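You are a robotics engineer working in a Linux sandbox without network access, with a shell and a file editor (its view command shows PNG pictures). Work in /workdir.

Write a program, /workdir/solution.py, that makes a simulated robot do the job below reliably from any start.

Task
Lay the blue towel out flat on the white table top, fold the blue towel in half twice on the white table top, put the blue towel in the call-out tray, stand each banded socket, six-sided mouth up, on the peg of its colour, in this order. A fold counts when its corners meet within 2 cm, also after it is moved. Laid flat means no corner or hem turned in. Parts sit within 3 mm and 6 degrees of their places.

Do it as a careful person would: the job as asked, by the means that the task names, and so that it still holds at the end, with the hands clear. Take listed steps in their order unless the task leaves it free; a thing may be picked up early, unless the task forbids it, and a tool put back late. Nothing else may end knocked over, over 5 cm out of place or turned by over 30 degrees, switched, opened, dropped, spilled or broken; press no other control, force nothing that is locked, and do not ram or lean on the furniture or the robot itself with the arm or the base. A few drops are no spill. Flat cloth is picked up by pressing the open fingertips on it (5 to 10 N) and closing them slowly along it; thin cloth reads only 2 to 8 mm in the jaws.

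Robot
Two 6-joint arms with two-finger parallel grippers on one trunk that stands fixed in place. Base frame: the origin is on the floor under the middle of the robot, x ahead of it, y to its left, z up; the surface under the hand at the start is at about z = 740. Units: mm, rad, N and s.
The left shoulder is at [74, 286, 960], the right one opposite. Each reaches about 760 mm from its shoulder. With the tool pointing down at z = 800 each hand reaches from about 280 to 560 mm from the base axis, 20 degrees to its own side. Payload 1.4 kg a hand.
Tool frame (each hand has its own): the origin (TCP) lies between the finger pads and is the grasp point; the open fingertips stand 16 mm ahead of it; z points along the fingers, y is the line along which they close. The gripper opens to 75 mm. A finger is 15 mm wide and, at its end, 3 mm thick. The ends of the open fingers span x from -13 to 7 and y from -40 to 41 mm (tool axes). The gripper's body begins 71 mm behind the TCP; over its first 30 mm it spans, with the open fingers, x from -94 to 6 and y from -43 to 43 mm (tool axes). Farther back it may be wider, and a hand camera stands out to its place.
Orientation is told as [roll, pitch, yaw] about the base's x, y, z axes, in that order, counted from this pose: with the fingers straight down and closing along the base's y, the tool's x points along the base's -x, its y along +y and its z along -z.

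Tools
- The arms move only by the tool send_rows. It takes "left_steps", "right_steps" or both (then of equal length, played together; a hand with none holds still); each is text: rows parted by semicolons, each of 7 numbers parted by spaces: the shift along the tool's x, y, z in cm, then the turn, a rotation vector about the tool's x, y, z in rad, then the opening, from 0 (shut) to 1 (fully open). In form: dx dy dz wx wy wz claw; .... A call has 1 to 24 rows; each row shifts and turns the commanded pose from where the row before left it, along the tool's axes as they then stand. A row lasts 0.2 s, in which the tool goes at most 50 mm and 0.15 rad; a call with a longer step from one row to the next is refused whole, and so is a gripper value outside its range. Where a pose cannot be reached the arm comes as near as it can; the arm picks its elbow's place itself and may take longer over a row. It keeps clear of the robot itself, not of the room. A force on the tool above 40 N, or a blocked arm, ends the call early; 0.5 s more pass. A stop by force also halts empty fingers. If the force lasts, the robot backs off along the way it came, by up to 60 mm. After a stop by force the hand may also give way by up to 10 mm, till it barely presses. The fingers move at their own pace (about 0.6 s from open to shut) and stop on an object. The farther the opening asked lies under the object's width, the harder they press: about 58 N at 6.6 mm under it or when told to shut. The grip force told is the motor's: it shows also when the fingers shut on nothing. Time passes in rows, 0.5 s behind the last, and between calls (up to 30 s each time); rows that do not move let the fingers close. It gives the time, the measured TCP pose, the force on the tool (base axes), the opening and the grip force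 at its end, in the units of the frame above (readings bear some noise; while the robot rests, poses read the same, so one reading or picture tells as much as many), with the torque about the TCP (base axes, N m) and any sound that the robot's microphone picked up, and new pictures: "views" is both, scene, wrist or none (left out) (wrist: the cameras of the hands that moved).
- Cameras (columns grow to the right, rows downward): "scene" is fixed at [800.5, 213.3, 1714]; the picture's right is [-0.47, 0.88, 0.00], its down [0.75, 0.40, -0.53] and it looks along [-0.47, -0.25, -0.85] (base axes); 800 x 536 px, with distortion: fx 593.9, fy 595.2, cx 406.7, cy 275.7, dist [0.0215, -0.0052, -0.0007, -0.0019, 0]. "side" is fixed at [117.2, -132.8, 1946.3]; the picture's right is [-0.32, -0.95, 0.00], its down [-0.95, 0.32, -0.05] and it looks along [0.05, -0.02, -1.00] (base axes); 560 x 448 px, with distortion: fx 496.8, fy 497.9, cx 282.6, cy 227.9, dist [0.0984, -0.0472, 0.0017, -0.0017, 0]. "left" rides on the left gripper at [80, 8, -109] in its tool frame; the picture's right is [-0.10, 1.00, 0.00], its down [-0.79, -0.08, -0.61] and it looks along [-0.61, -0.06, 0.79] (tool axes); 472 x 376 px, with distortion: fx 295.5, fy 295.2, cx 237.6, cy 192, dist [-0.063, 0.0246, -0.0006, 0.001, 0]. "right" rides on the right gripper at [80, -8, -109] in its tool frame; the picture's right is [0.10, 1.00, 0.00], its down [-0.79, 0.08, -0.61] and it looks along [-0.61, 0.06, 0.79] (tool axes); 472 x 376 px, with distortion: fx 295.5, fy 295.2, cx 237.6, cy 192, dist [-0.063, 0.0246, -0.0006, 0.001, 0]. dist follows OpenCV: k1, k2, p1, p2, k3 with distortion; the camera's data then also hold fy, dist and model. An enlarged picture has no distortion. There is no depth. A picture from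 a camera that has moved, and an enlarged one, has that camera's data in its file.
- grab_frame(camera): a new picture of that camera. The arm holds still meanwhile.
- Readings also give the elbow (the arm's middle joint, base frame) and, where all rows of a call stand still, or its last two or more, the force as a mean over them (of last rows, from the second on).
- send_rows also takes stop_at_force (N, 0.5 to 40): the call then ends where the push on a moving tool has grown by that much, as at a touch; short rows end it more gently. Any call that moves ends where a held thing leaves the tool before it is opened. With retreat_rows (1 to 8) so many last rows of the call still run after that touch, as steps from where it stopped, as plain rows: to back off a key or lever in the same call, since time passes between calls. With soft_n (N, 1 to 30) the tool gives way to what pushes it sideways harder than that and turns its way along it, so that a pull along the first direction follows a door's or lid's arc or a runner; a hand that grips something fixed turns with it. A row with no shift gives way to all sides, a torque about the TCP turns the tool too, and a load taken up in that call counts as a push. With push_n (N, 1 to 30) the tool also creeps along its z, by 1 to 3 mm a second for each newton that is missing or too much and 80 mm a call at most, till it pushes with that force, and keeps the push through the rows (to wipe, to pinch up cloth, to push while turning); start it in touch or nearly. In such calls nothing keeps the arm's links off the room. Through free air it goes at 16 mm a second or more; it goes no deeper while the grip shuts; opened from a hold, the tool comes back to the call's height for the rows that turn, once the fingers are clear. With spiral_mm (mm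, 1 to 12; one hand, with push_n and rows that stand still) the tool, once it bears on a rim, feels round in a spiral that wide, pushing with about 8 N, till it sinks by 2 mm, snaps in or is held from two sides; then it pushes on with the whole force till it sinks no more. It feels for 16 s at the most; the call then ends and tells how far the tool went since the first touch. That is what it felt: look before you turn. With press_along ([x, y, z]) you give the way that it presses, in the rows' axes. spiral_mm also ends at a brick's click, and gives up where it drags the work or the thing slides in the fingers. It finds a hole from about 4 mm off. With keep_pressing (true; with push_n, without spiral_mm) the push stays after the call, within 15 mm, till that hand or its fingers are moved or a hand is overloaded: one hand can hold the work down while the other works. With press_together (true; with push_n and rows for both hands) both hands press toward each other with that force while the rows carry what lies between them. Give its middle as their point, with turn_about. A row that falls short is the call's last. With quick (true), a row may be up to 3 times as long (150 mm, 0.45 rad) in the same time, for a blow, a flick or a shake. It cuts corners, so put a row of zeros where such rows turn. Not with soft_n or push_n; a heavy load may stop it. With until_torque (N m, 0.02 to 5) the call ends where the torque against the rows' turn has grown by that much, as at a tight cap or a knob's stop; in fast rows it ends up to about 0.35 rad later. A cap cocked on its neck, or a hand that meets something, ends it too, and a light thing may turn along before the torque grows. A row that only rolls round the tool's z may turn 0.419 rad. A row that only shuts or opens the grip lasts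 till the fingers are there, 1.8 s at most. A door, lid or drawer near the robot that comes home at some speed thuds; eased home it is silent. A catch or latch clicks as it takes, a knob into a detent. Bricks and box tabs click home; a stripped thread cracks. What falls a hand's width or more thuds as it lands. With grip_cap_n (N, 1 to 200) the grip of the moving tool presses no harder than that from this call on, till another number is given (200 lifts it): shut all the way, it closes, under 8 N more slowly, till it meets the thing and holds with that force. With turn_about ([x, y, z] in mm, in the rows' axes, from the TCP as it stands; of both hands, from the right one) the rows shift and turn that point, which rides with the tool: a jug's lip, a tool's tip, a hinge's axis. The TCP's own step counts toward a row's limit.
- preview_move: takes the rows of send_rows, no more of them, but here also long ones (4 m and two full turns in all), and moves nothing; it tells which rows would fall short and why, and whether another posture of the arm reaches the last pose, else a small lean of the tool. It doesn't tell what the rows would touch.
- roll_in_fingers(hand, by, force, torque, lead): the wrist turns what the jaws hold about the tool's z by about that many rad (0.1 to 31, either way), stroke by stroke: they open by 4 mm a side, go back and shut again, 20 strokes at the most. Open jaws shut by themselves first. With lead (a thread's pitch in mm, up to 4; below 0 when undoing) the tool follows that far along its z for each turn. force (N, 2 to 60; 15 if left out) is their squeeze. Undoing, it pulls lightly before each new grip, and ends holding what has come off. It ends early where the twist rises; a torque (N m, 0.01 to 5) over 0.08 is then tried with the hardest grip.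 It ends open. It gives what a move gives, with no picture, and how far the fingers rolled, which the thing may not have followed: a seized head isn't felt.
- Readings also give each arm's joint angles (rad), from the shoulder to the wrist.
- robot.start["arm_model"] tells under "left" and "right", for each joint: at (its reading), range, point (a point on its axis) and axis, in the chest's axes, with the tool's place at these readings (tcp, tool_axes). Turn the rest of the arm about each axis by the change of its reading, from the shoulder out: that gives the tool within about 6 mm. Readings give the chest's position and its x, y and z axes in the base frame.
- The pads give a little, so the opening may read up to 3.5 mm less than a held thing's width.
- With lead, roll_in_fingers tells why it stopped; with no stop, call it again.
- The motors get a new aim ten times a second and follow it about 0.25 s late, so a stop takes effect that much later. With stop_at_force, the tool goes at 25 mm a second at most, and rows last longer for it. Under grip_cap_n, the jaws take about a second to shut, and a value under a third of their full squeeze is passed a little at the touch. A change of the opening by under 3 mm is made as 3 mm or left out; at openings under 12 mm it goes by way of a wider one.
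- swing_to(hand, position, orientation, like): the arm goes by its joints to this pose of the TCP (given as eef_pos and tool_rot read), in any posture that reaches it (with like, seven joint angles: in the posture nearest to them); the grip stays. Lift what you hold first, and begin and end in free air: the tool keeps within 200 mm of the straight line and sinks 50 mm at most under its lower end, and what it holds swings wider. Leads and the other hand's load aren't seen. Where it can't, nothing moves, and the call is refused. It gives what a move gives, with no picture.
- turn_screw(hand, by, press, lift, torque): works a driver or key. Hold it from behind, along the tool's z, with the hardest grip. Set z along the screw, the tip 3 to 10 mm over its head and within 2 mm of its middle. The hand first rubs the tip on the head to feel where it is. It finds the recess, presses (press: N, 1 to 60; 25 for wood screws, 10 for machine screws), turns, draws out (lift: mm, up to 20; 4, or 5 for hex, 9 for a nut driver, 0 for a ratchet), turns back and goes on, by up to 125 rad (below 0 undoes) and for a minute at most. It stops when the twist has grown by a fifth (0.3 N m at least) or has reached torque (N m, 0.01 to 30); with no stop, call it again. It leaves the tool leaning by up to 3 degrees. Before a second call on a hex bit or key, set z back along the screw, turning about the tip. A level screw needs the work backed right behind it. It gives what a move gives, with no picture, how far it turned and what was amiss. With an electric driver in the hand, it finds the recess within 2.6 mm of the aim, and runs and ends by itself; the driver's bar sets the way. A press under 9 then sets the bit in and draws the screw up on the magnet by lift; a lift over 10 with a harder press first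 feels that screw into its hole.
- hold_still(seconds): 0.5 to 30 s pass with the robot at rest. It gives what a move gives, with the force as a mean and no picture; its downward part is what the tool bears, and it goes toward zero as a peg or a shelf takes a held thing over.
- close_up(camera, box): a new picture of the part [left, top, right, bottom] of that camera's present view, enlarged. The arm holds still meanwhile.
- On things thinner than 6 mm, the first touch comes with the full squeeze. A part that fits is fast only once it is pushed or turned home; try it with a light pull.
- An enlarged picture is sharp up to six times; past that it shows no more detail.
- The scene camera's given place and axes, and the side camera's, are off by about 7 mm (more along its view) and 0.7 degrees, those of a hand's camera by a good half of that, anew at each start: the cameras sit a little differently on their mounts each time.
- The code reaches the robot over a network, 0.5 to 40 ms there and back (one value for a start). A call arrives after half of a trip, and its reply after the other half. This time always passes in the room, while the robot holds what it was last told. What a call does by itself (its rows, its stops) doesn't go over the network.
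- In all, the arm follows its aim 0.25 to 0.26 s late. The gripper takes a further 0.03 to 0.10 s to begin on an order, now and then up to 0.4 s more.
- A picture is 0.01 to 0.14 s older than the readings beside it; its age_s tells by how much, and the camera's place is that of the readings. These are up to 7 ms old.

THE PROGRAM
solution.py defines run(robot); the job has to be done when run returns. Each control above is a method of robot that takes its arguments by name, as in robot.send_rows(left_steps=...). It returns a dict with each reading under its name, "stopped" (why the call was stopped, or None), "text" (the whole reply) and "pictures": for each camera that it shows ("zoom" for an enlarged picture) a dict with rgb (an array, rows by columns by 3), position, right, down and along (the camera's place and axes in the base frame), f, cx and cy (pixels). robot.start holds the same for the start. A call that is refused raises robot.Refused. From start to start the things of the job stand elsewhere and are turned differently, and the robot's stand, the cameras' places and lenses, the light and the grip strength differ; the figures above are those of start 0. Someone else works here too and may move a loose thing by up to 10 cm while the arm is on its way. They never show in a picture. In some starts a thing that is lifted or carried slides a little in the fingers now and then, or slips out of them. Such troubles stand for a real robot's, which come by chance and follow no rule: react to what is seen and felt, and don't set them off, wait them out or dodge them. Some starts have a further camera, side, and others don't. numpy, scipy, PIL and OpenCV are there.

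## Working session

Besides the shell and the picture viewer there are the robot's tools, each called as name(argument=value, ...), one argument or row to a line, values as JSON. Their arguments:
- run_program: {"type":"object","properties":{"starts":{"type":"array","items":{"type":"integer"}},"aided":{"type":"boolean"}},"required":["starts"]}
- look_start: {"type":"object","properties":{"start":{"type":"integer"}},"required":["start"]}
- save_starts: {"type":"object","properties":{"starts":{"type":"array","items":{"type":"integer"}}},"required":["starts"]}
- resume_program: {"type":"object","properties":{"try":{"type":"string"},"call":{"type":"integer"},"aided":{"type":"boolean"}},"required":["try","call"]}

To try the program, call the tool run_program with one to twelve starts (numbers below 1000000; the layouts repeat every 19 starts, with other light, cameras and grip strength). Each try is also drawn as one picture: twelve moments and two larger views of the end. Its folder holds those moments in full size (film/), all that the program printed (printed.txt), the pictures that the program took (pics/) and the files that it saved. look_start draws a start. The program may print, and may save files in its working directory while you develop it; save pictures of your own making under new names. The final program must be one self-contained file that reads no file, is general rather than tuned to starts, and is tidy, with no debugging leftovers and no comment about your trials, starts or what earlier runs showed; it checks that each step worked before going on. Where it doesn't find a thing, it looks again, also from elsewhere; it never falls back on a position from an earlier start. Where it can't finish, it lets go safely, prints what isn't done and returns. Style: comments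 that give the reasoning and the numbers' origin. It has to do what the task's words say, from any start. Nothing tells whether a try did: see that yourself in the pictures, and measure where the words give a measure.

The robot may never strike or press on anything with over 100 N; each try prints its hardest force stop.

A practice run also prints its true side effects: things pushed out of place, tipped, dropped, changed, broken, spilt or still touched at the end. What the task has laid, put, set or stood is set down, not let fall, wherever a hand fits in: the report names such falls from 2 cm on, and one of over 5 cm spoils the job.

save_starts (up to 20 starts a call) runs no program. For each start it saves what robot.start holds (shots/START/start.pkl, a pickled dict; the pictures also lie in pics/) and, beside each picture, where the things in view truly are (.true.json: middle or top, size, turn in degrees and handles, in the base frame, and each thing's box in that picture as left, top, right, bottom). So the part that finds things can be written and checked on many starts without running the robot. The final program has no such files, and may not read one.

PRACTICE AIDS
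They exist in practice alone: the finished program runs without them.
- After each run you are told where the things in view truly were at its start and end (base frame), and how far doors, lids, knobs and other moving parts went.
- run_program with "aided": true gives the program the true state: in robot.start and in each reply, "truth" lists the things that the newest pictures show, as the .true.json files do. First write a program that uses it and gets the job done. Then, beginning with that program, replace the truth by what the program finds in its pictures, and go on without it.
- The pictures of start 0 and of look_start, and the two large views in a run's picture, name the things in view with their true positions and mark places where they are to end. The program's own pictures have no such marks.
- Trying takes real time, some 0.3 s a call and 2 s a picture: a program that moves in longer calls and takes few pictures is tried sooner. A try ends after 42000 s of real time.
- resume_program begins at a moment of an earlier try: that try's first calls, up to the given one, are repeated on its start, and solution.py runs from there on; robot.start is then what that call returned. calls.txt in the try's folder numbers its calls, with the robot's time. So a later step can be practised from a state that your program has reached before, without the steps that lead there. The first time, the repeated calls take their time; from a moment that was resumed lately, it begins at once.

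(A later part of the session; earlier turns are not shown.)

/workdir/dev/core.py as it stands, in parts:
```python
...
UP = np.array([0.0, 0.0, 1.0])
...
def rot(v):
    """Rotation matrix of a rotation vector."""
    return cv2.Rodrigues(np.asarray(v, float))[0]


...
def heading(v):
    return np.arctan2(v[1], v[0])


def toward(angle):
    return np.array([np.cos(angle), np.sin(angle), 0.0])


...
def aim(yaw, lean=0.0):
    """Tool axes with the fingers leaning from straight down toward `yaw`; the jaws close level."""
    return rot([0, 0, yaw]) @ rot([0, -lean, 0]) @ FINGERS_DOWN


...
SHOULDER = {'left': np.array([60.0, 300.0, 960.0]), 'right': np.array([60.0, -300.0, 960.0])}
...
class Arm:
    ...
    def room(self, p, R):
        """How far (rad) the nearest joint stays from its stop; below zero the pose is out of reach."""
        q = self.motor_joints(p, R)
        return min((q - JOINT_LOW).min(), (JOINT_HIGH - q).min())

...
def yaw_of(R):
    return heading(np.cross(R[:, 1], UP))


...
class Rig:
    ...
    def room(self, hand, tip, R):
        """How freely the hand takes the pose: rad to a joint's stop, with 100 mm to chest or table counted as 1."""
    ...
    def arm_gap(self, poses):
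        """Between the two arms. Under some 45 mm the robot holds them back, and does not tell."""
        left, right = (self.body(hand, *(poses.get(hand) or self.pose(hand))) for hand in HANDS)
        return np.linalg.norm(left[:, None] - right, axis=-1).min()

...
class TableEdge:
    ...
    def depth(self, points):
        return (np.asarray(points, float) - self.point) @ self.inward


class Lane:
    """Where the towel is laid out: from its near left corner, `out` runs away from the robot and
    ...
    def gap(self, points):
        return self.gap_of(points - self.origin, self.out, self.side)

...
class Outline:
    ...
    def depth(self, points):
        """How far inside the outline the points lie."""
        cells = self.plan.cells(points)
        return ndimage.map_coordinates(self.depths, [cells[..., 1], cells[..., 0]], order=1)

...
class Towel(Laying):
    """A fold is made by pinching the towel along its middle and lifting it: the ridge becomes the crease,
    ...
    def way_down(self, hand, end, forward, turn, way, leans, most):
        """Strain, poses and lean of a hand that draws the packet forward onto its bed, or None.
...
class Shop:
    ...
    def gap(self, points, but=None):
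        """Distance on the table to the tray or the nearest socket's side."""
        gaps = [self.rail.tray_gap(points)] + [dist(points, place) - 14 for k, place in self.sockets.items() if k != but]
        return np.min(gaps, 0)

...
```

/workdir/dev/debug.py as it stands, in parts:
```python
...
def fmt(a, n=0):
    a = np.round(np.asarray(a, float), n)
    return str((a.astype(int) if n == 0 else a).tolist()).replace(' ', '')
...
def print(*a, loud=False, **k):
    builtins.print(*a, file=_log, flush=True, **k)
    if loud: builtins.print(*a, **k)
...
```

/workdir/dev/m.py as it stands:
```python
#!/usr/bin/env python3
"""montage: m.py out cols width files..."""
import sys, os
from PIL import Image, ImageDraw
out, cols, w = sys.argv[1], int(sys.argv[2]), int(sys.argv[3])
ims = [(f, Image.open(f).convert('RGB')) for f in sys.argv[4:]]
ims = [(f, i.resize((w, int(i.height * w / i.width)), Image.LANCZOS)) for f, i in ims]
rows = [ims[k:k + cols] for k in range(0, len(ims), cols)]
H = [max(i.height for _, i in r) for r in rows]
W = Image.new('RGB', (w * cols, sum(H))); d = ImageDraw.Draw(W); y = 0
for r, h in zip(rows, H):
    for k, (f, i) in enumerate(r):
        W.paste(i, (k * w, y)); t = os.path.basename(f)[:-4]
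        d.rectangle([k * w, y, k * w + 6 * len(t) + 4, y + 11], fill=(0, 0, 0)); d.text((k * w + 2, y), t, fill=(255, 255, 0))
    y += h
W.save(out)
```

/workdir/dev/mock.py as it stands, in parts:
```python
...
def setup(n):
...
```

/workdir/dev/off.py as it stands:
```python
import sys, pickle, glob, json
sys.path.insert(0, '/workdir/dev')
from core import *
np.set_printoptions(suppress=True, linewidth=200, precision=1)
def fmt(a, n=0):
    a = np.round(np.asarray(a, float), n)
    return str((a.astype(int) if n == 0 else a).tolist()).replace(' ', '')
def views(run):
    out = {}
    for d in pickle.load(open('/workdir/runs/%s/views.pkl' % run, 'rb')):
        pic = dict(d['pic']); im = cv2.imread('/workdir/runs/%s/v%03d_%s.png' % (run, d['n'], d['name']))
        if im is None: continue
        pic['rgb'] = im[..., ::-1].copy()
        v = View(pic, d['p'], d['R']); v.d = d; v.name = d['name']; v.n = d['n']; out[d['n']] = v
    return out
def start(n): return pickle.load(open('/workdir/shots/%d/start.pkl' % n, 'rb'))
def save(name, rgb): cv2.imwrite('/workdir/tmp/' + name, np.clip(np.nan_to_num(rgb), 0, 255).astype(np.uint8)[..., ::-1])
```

resume_program(
  try="065_start7",
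  call=175,
  aided=true,
)

```text
start 7: the program ran to its end; ended at 371 s after 29 calls; force stops 0; side effects: blue towel is still touched; picture: runs/088_start7/film.png
truly, at the start (base frame, mm): blue towel middle [397.0, -260.0, 768.0], its own corners [[517.0, -193.0, 741.0], [432.0, -250.0, 741.0], [251.0, -316.0, 741.0], [350.0, -186.0, 741.0]], 20% lying open; white table top top [304.0, -474.0, 740.0], turned 45.0 degrees; call-out tray top [678.0, -70.0, 744.0], turned -135.0 degrees; red banded socket middle [430.0, 8.0, 755.0], turned -157.0 degrees; blue banded socket middle [424.0, -40.0, 755.0], turned -175.0 degrees; green banded socket middle [297.0, -60.0, 755.0], turned 97.0 degrees; yellow banded socket middle [515.0, 65.0, 755.0], turned 95.0 degrees; purple banded socket middle [566.0, 163.0, 755.0], turned -68.0 degrees; orange banded socket middle [576.0, 218.0, 755.0], turned 37.0 degrees; white banded socket middle [487.0, 116.0, 755.0], turned -174.0 degrees; black banded socket middle [262.0, -85.0, 755.0], turned -33.0 degrees; pink banded socket middle [656.0, 210.0, 755.0], turned -67.0 degrees
truly, at the end (base frame, mm): blue towel middle [266.0, -323.0, 764.0], its own corners [[259.0, -293.0, 764.0], [235.0, -284.0, 770.0], [381.0, -193.0, 742.0], [379.0, -197.0, 741.0]], 30% lying open; white table top top [304.0, -474.0, 740.0], turned 45.0 degrees; call-out tray top [678.0, -70.0, 744.0], turned -135.0 degrees; red banded socket middle [430.0, 8.0, 755.0], turned -157.0 degrees; blue banded socket middle [424.0, -40.0, 755.0], turned -175.0 degrees; green banded socket middle [297.0, -60.0, 755.0], turned 97.0 degrees; yellow banded socket middle [515.0, 65.0, 755.0], turned 95.0 degrees; purple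 banded socket middle [566.0, 163.0, 755.0], turned -68.0 degrees; orange banded socket middle [576.0, 218.0, 755.0], turned 37.0 degrees; white banded socket middle [487.0, 116.0, 755.0], turned -174.0 degrees; black banded socket middle [262.0, -85.0, 755.0], turned -33.0 degrees; pink banded socket middle [656.0, 210.0, 755.0], turned -67.0 degrees
EXP {'run': '065_start7', 'call': 175, 'poses': [(216, 30, 180, 45, 0.9), (216, 30, 180, 85, 0.9), (216, 30, 180, 85, 1.3), (170, 30, 150, 85, 1.3), (170, 30, 150, 105, 1.0)]}
box [[0,0,2],[434,1,2],[435,148,2],[-1,149,2]] [231,-166,740]
SNAP scooped 187 tip [425,40,28] ear [[8,120,-27],[1,122,-25]] hd [-4,-1] rest [[1,148,2],[5,147,1]] o2.3
SNAP apex 189 tip [266,26,155] ear [[22,66,-108],[9,64,-108]] hd [-19,-8] rest [[6,153,2],[10,152,1]] o2.3
SNAP [216.0,30.0,180.0,45.0,0.9] 192 tip [214,31,179] ear [[-46,44,-107],[-47,29,-108]] hd [46,58] rest [[10,155,2],[15,153,1]] o2.3
SNAP [216.0,30.0,180.0,85.0,0.9] 195 tip [232,32,165] ear [[-48,22,-116],[-53,11,-111]] hd [65,79] rest [[10,155,2],[15,153,1]] o2.3
SNAP [216.0,30.0,180.0,85.0,1.3] 198 tip [255,34,118] ear [[-66,12,-96],[-73,-2,-96]] hd [80,92] rest [[10,155,2],[15,153,1]] o2.3
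SNAP [170.0,30.0,150.0,85.0,1.3] 201 tip [182,20,123] ear [[-37,55,-108],[-53,40,-102]] hd [34,53] rest [[10,155,2],[15,153,1]] o2.3
SNAP [170.0,30.0,150.0,105.0,1.0] 204 tip [184,25,137] ear [[-62,18,-113],[-68,-5,-107]] hd [73,95] rest [[10,155,2],[15,153,1]] o2.3
```

```bash
cd /workdir && ls runs/088_start7/*.png && cd dev && python3 m.py ../tmp/a.png 4 480 $(ls ../runs/088_start7/v1[89]*_s*.png ../runs/088_start7/v20*_s*.png | tail -12) && grep -n "#19[0-9]\|#18[89]\|#20\|room" ../runs/088_start7/log.txt | cut -c1-170
```

```text
runs/088_start7/film.png
runs/088_start7/v176_scene.png
runs/088_start7/v177_side.png
runs/088_start7/v180_right.png
runs/088_start7/v187_scene.png
runs/088_start7/v189_scene.png
runs/088_start7/v191_scene.png
runs/088_start7/v192_side.png
runs/088_start7/v194_scene.png
runs/088_start7/v195_side.png
runs/088_start7/v197_scene.png
runs/088_start7/v198_side.png
runs/088_start7/v200_scene.png
runs/088_start7/v201_side.png
runs/088_start7/v203_scene.png
runs/088_start7/v204_side.png
14:  #188 t359 r18 r [230,-434,895] F[0,0,-4] o2.3 g54 
16:room 0.12
17:  #190 t362 r10 r [241,-383,919] F[-1,1,-1] o2.3 g54 
19:room -0.42
20:  #193 t364 r7 r [239,-400,905] F[-2,2,0] o2.3 g54 
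22:room -0.81
23:  #196 t366 r7 r [239,-423,858] F[0,2,1] o2.3 g54 
25:room -0.75
26:  #199 t369 r7 r [233,-349,863] F[0,0,0] o2.3 g54 
28:room -0.60
29:  #202 t371 r9 r [238,-352,877] F[-1,-2,-2] o2.3 g54 
```

View /workdir/tmp/a.png

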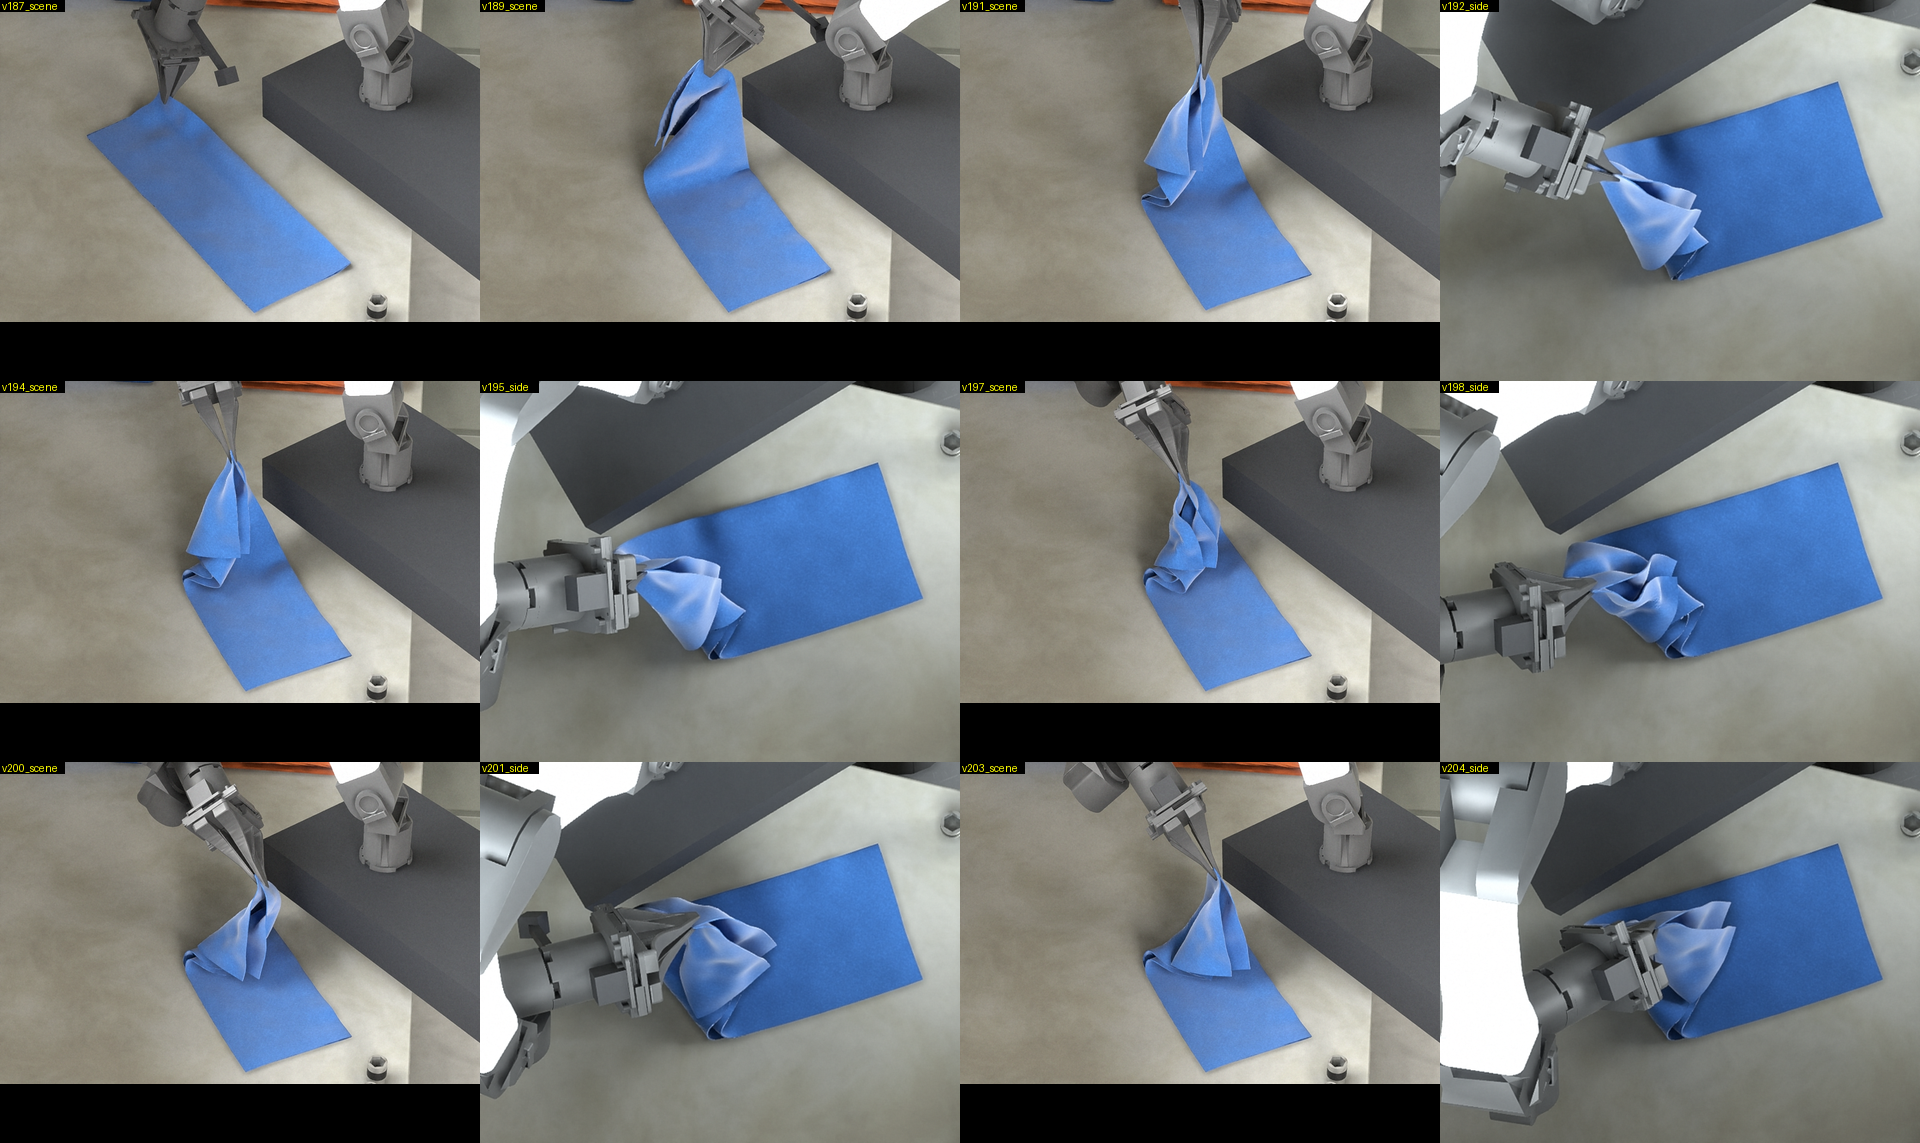

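```bash
cd /workdir
cd dev && cat > t53.py <<'E'
from mock import *
from itertools import product
def face(hd, lean, roll): return aim(hd, lean) @ rot([0, 0, roll])
def easiest(rig, hand, tips, hd, leans, roll, yaws=(0, .15, -.15, .3, -.3, .45, -.45, .6, -.6), rolls=(0, .2, .4)):
    c = sorted((abs(y) + abs(l - leans[0]) + r, y, l, r) for y in yaws for l in leans for r in rolls)
    for cost, y, l, r in c:
        R = face(hd + y, l, roll - np.sign(roll) * r)
        if all(rig.room(hand, t, R) > .05 for t in tips): return cost, R, (y, l, r)
    return 9, face(hd, leans[0], roll), None
def plan(rig, shop, t, L, axis, d=.3):
    v = toward(axis); u = np.cross(UP, v); pl = lambda a, b, z=0: L + a * v + b * u + z * UP
    rim = np.array([pl(a, b) for a in np.linspace(-5, 437, 9) for b in (-5, 70, 147, 205)])
    if shop.gap(rim).min() < 12 or shop.edge.depth(rim).min() < 15: return None
    res = {}
    drop = 123; way = [(200, drop + 35, 0), (200, drop + 16, 0), (120, drop - 18, 0), (20, 22, 0), (0, 8, 0)]
    f = [t.way_down(h, pl(a, 10, 2), -u, np.pi / 2, way, ls, .9) for h, a, ls in (('left', 22, (.3, .5)), ('right', 410, (.2, .4)))]
    if None in f: return None
    res['f1'] = max(x[0] - 3 * x[2] for x in f) / 3
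    res['scoop'] = easiest(rig, 'right', [pl(404, 7)], axis, (d, d + .1, d + .2), 0, (0,), (0,))[0]
    top = pl(216, 30, 180); hem = heading(SHOULDER['left'] - top)
    c, Rr, k = easiest(rig, 'right', [top], hem, (.8, .6, .4), 0, (0, -.15, -.3, -.45, -.6, -.75), (0,)); res['pres'] = c
    hem = yaw_of(Rr) + .1; P = top + 62 * toward(hem) - 108 * UP; tip = P - 39 * toward(hem) + 3 * UP
    c, Rl, k = easiest(rig, 'left', [tip], hem + np.pi, (1.2, 1.1, 1.3, 1.0), 0, rolls=(0,)); res['take'] = c
    gaps = [rig.arm_gap({'left': (tip, Rl), 'right': (top, Rr)})]
    for name, a, z in (('mid', 130, 125), ('land', 30, 10)):
        p, q = pl(a + 2, 125, z), pl(a - 2, 24, z + 10)
        c1, A, k1 = easiest(rig, 'left', [p], axis - .2, (.9, 1.0, .8, 1.1, .7, 1.2), 1.57)
        c2, B, k2 = easiest(rig, 'right', [q], heading(u) + d, (1.0, .9, .8, .7, .6, .5), -1.57)
        res[name + 'L'], res[name + 'R'] = c1, c2; gaps.append(rig.arm_gap({'left': (p, A), 'right': (q, B)}))
    return res, gaps
if __name__ == '__main__':
  for n in map(int, sys.argv[1:]):
    robot, rig, shop = setup(n); shop.sockets = {}; shop.lane = Lane(shop.rail, shop.edge, []); t = Towel(shop); out = []
    for axis, x, y in product((-80, -70, -60, -50, -40), (270, 300, 330, 360), range(-290, 120, 30) if n == 2 else range(-290, -130, 20)):
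        r = plan(rig, shop, t, np.array([x, y, 740.]), np.radians(axis))
        if r: out.append((sum(r[0].values()) + max(75 - min(r[1]), 0) / 15, axis, x, y, ' '.join('%s %.1f' % kv for kv in r[0].items()), fmt(r[1])))
    print('start', n, fmt(shop.lane.origin))
    for o in sorted(out)[:6]: print('%.1f' % o[0], *o[1:])
E
(python3 t53.py 0 2 > ../tmp/o1.txt &) ; time python3 t53.py 7 5; sleep 20; cat ../tmp/o1.txt
```

```text
start 7 [195,-180,742]
4.2 -70 300 -210 f1 0.5 scoop 0.0 pres 0.8 take 0.7 midL 0.0 midR 0.3 landL 0.0 landR 0.4 [92,77,52]
4.3 -70 270 -190 f1 0.3 scoop 0.0 pres 0.8 take 0.3 midL 0.0 midR 0.4 landL 0.0 landR 0.5 [96,78,44]
4.3 -60 270 -210 f1 0.3 scoop 0.0 pres 0.8 take 0.4 midL 0.0 midR 0.5 landL 0.0 landR 0.6 [95,65,49]
4.6 -50 270 -210 f1 0.5 scoop 0.0 pres 0.8 take 0.3 midL 0.0 midR 0.7 landL 0.0 landR 0.7 [96,54,49]
4.7 -80 300 -190 f1 0.5 scoop 0.0 pres 0.8 take 0.4 midL 0.1 midR 0.2 landL 0.1 landR 0.4 [95,88,42]
4.7 -70 270 -210 f1 0.4 scoop 0.0 pres 0.8 take 0.6 midL 0.0 midR 0.4 landL 0.0 landR 0.5 [94,67,44]
start 5 [195,-250,742]
13.4 -80 270 -230 f1 0.6 scoop 0.0 pres 1.0 take 9.0 midL 0.1 midR 0.5 landL 0.1 landR 0.5 [83,74,51]
14.4 -70 270 -250 f1 0.7 scoop 0.0 pres 1.0 take 9.0 midL 0.1 midR 0.5 landL 0.0 landR 0.7 [83,68,39]
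start 0 [205,-160,742]
2.8 -80 300 -150 f1 0.3 scoop 0.0 pres 0.8 take 0.0 midL 0.1 midR 0.1 landL 0.3 landR 0.3 [85,66,60]
3.0 -80 300 -170 f1 0.4 scoop 0.0 pres 0.8 take 0.1 midL 0.1 midR 0.1 landL 0.3 landR 0.3 [85,83,60]
3.2 -80 330 -190 f1 0.6 scoop 0.0 pres 0.8 take 0.6 midL 0.2 midR 0.1 landL 0.3 landR 0.2 [94,88,69]
3.2 -80 360 -150 f1 0.6 scoop 0.0 pres 0.8 take 0.3 midL 0.1 midR 0.0 landL 0.4 landR 0.1 [96,74,60]
3.7 -80 330 -150 f1 0.4 scoop 0.0 pres 0.8 take 0.1 midL 0.1 midR 0.0 landL 0.4 landR 0.2 [85,74,51]
3.7 -80 360 -170 f1 0.7 scoop 0.0 pres 0.8 take 0.6 midL 0.2 midR 0.0 landL 0.4 landR 0.1 [94,78,60]
start 2 [205,0,742]
1.2 -60 270 -20 f1 0.3 scoop 0.0 pres 0.3 take 0.0 midL 0.0 midR 0.0 landL 0.1 landR 0.5 [85,86,88]
1.3 -40 270 10 f1 0.7 scoop 0.0 pres 0.5 take 0.0 midL 0.0 midR 0.0 landL 0.0 landR 0.1 [85,86,92]
1.3 -50 330 -20 f1 0.7 scoop 0.0 pres 0.6 take 0.0 midL 0.0 midR 0.0 landL 0.0 landR 0.0 [85,86,86]
1.3 -50 300 -20 f1 0.7 scoop 0.0 pres 0.5 take 0.0 midL 0.0 midR 0.0 landL 0.0 landR 0.1 [85,86,92]
1.3 -50 300 10 f1 0.7 scoop 0.0 pres 0.5 take 0.0 midL 0.0 midR 0.0 landL 0.0 landR 0.1 [85,86,92]
1.3 -60 270 -80 f1 0.4 scoop 0.0 pres 0.5 take 0.0 midL 0.0 midR 0.0 landL 0.0 landR 0.5 [85,86,81]
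real	0m3.416s
user	0m2.834s
sys	0m0.256s
```

```bash
cd /workdir && cp src/64_fold.py dev/old_64_fold.py && cat dev/sub.py && cat dev/p36.py dev/p32.py && sed -n 1,80p src/20_view.py && sed -n 1,60p src/40_rail.py
```

```text
def sub(f, a, b, n=1):
    f = '/workdir/src/' + f if '/' not in f else f
    s = open(f).read(); assert s.count(a) >= 1, (f, a[:60]); open(f, 'w').write(s.replace(a, b, n))
def between(f, a, z, b):
    """replaces from the start of a up to (not including) z"""
    f = '/workdir/src/' + f if '/' not in f else f
    s = open(f).read(); i = s.index(a); j = s.index(z, i + 1) if z else len(s); open(f, 'w').write(s[:i] + b + s[j:])
# from a resumed moment: carry on with the job from state Q['done']
@guarded
def run(robot):
    rig, shop, q = restore(robot)
    t = Towel(shop); t.middle = shop.lane.place(100, TOWEL_LONG / 2)
    steps = t.fold_lengthwise, t.fold_across, t.put_in_tray
    if 'facing' in q: t.facing = toward(q['facing'])
    outline = t.survey()[0]
    for done in range(q['done'], q.get('last', 3)):
        made = steps[done](outline)
        t.put_down(); outline = t.survey()[0]
        print('STEP', done, made, loud=True); fold_data(t, done + made)
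        ok = [lambda: t.is_folded(outline, TOWEL_LONG, shop.lane.side), lambda: t.is_folded(outline, PACKET_LONG, t.facing), lambda: t.is_in_tray(outline)][done]()
        print('ok', ok, loud=True)
        if not made: break
_run = run
_T = Towel.__init__
def _dT(self, shop):
    save_state(shop.rig, Dbg.cal, edge=vars(shop.edge), lane=vars(shop.lane), sockets=shop.sockets); print('towel begins at', Dbg.n, 't%.0f' % shop.rig.reply['clock'], 'lane', fmt(shop.lane.origin), fmt(shop.lane.out, 2), shop.lane.depth, loud=True)
    Dbg.verbose = True; Dbg.shop = shop; _T(self, shop)
Towel.__init__ = _dT
_L = Laying.lay_out
def _dL(self, anew):
    o = _L(self, anew); metrics('flat', self); return o
Laying.lay_out = _dL
@guarded
def run(robot):
    global TIME_LIMIT
    TIME_LIMIT = 1350
    _run(robot); Dbg.rig.look('scene')
    print('RES end t%.0f' % Dbg.rig.reply['clock'], 'cpu %.0f' % time.process_time(), 'wall %.0f' % (time.time() - Dbg.t0), loud=True)


# ----------------------------------------------------------------------------------------------
# Pictures
# ----------------------------------------------------------------------------------------------

class View:
    """A picture with its lens and its camera's pose (the reported one, unless another is given)."""

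    def __init__(self, picture, p=None, R=None):
        self.picture = picture
        self.rgb = picture['rgb']
        self.size = np.array(self.rgb.shape[1::-1])
        self.focal = np.array([picture['f'], picture.get('fy', picture['f'])])
        self.centre = np.array([picture['cx'], picture['cy']])
        self.lens = np.asarray(picture.get('dist', np.zeros(5)), float)
        if R is None:
            p = np.array(picture['position'], float)
            R = Rotation.from_matrix(np.stack([picture[k] for k in ('right', 'down', 'along')], 1)).as_matrix()
        self.p, self.R = p, R

    def moved(self, step, about):
        """The same picture as if taken from a pose shifted by step[:3] and turned by step[3:]."""
        Q = rot(step[3:])
        return View(self.picture, about + Q @ (self.p - about) + step[:3], Q @ self.R)

    def pixels(self, points):
        d = (np.asarray(points, float) - self.p) @ self.R
        z = np.maximum(d[..., 2], 1.0)
        x, y = d[..., 0] / z, d[..., 1] / z
        if self.lens.any():
            k1, k2, p1, p2, _ = self.lens
            r2 = np.minimum(x * x + y * y, 1.5)  # the polynomial folds back far outside the picture
            k = 1 + k1 * r2 + k2 * r2 * r2
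            x, y = x * k + 2 * p1 * x * y + p2 * (r2 + 2 * x * x), y * k + p1 * (r2 + 2 * y * y) + 2 * p2 * x * y
        return np.stack([x, y], -1) * self.focal + self.centre

    def shows(self, points, border=0):
        uv = self.pixels(points)
        return ((uv >= border) & (uv <= self.size - 1 - border)).all(-1)

    def rays(self, pixels):
        xy = (np.asarray(pixels, float) - self.centre) / self.focal
        if self.lens.any():
            xy = cv2.undistortPoints(xy.reshape(-1, 1, 2), np.eye(3), self.lens).reshape(xy.shape)
        return np.concatenate([xy, np.ones_like(xy[..., :1])], -1) @ self.R.T

    def on_level(self, pixels, z):
        """Where the pixels' rays meet the level plane at height z."""
        d = self.rays(pixels)
        return self.p + d * ((z - self.p[2]) / np.minimum(d[..., 2], -1e-3))[..., None]

    def sample(self, points, image=None):
        """The image's values (colours, unless another image is given) at points; NaN outside."""
        uv = self.pixels(points).astype(np.float32)
        count = uv.size // 2
        grid = np.pad(uv.reshape(-1, 2), ((0, 1000 - count % 1000), (0, 0))).reshape(-1, 1000, 2)  # remap wants a picture's shape
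        image = np.asarray(self.rgb if image is None else image, np.float32)
        out = cv2.remap(image, grid, None, cv2.INTER_LINEAR, borderValue=(np.nan,) * 4)
        return out.reshape((-1,) + image.shape[2:])[:count].reshape(uv.shape[:-1] + image.shape[2:])


class Plan:
    """A square grid on a level plane, for pictures resampled as seen from straight above."""

    def __init__(self, centre, half, cell):
        self.cell = cell
        self.count = int(2 * half / cell) + 1
        self.origin = np.asarray(centre, float) - [half, half, 0]

    def points(self):
        steps = np.arange(self.count) * self.cell
        x, y = np.meshgrid(steps, steps)
        return self.origin + np.stack([x, y, np.zeros_like(x)], -1)

    def place(self, cells):
        return at_height(np.asarray(cells, float) * self.cell + self.origin[:2], self.origin[2])

    def cells(self, points):
        return (np.asarray(points, float)[..., :2] - self.origin[:2]) / self.cell


# ----------------------------------------------------------------------------------------------
# The tray's peg rail, and calibration on it
# ----------------------------------------------------------------------------------------------

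# The rail's frame: origin on the middle disc, x toward the tray's bay, y toward the red end.
# Its measures (mm) and colours were taken from close-ups of the tray.
COLOURS = ('red', 'blue', 'green', 'yellow', 'purple', 'orange', 'white', 'black', 'pink')
DISC_RGB = np.array([(220, 70, 60), (80, 130, 220), (70, 190, 110), (240, 225, 110), (160, 110, 215),
                     (235, 140, 80), (240, 240, 240), (60, 60, 62), (235, 130, 205)], float)
RAIL_GREY = 115.0
RAIL_Z = TABLE_Z + 18.0
PEG_PITCH, PEG_RADIUS, PEG_HEIGHT, DISC_RADIUS = 35.1, 4.5, 14.0, 14.45
STRIP_NEAR, STRIP_FAR = -20.7, -37.0  # the white strip with the numbers
PEGS = np.array([[0.0, (4 - k) * PEG_PITCH, 0.0] for k in range(9)])
TRAY_X, TRAY_Y = (-44.0, 226.0), 165.0
BAY_CENTRE, BAY_HALF = np.array([125.0, 0.0, TABLE_Z + 4 - RAIL_Z]), np.array([95.0, 158.0])


class Rail:
    def __init__(self, x, y, yaw):
        self.origin, self.yaw = np.array([x, y, RAIL_Z]), yaw
        self.R = rot([0, 0, yaw])

    def place(self, local):
        return self.origin + np.asarray(local, float) @ self.R.T

    def local(self, points):
        return (np.asarray(points, float) - self.origin) @ self.R

    def tray_gap(self, points):
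        """Distance of points from the tray, on the table."""
        x, y, _ = np.moveaxis(self.local(points), -1, 0)
        return np.hypot(np.maximum(np.maximum(TRAY_X[0] - x, x - TRAY_X[1]), 0), np.maximum(np.abs(y) - TRAY_Y, 0))

    def covers(self, points):
        """Which points lie on the rail, whose blue and purple discs could pass for cloth."""
        x, y, _ = np.moveaxis(self.local(points), -1, 0)
        return (np.abs(x) < 28) & (np.abs(y) < TRAY_Y - 25)

    def seen_from(self, view):
        """The view with its pose told in the rail's frame."""
        return View(view.picture, self.local(view.p), self.R.T @ view.R)


def chroma(rgb):
    r, g, b = np.moveaxis(rgb, -1, 0)
    return np.stack([r - g, b - g, (r + g + b) / 6], -1).astype(np.float32)


def search_rail(view, around, reach, yaws):
    """Matches a drawing of the rail against the view from above. Returns its score and the rail."""
    cell = 3.0
    plan = Plan(at_height(around, RAIL_Z), reach + 168, cell)
    seen = chroma(np.nan_to_num(view.sample(plan.points()), nan=RAIL_GREY))
    grid = Plan([0, 0, 0], 168, cell).points()
    best = (-1.0, None)
    for yaw in yaws:
        local = grid @ rot([0, 0, yaw])
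```

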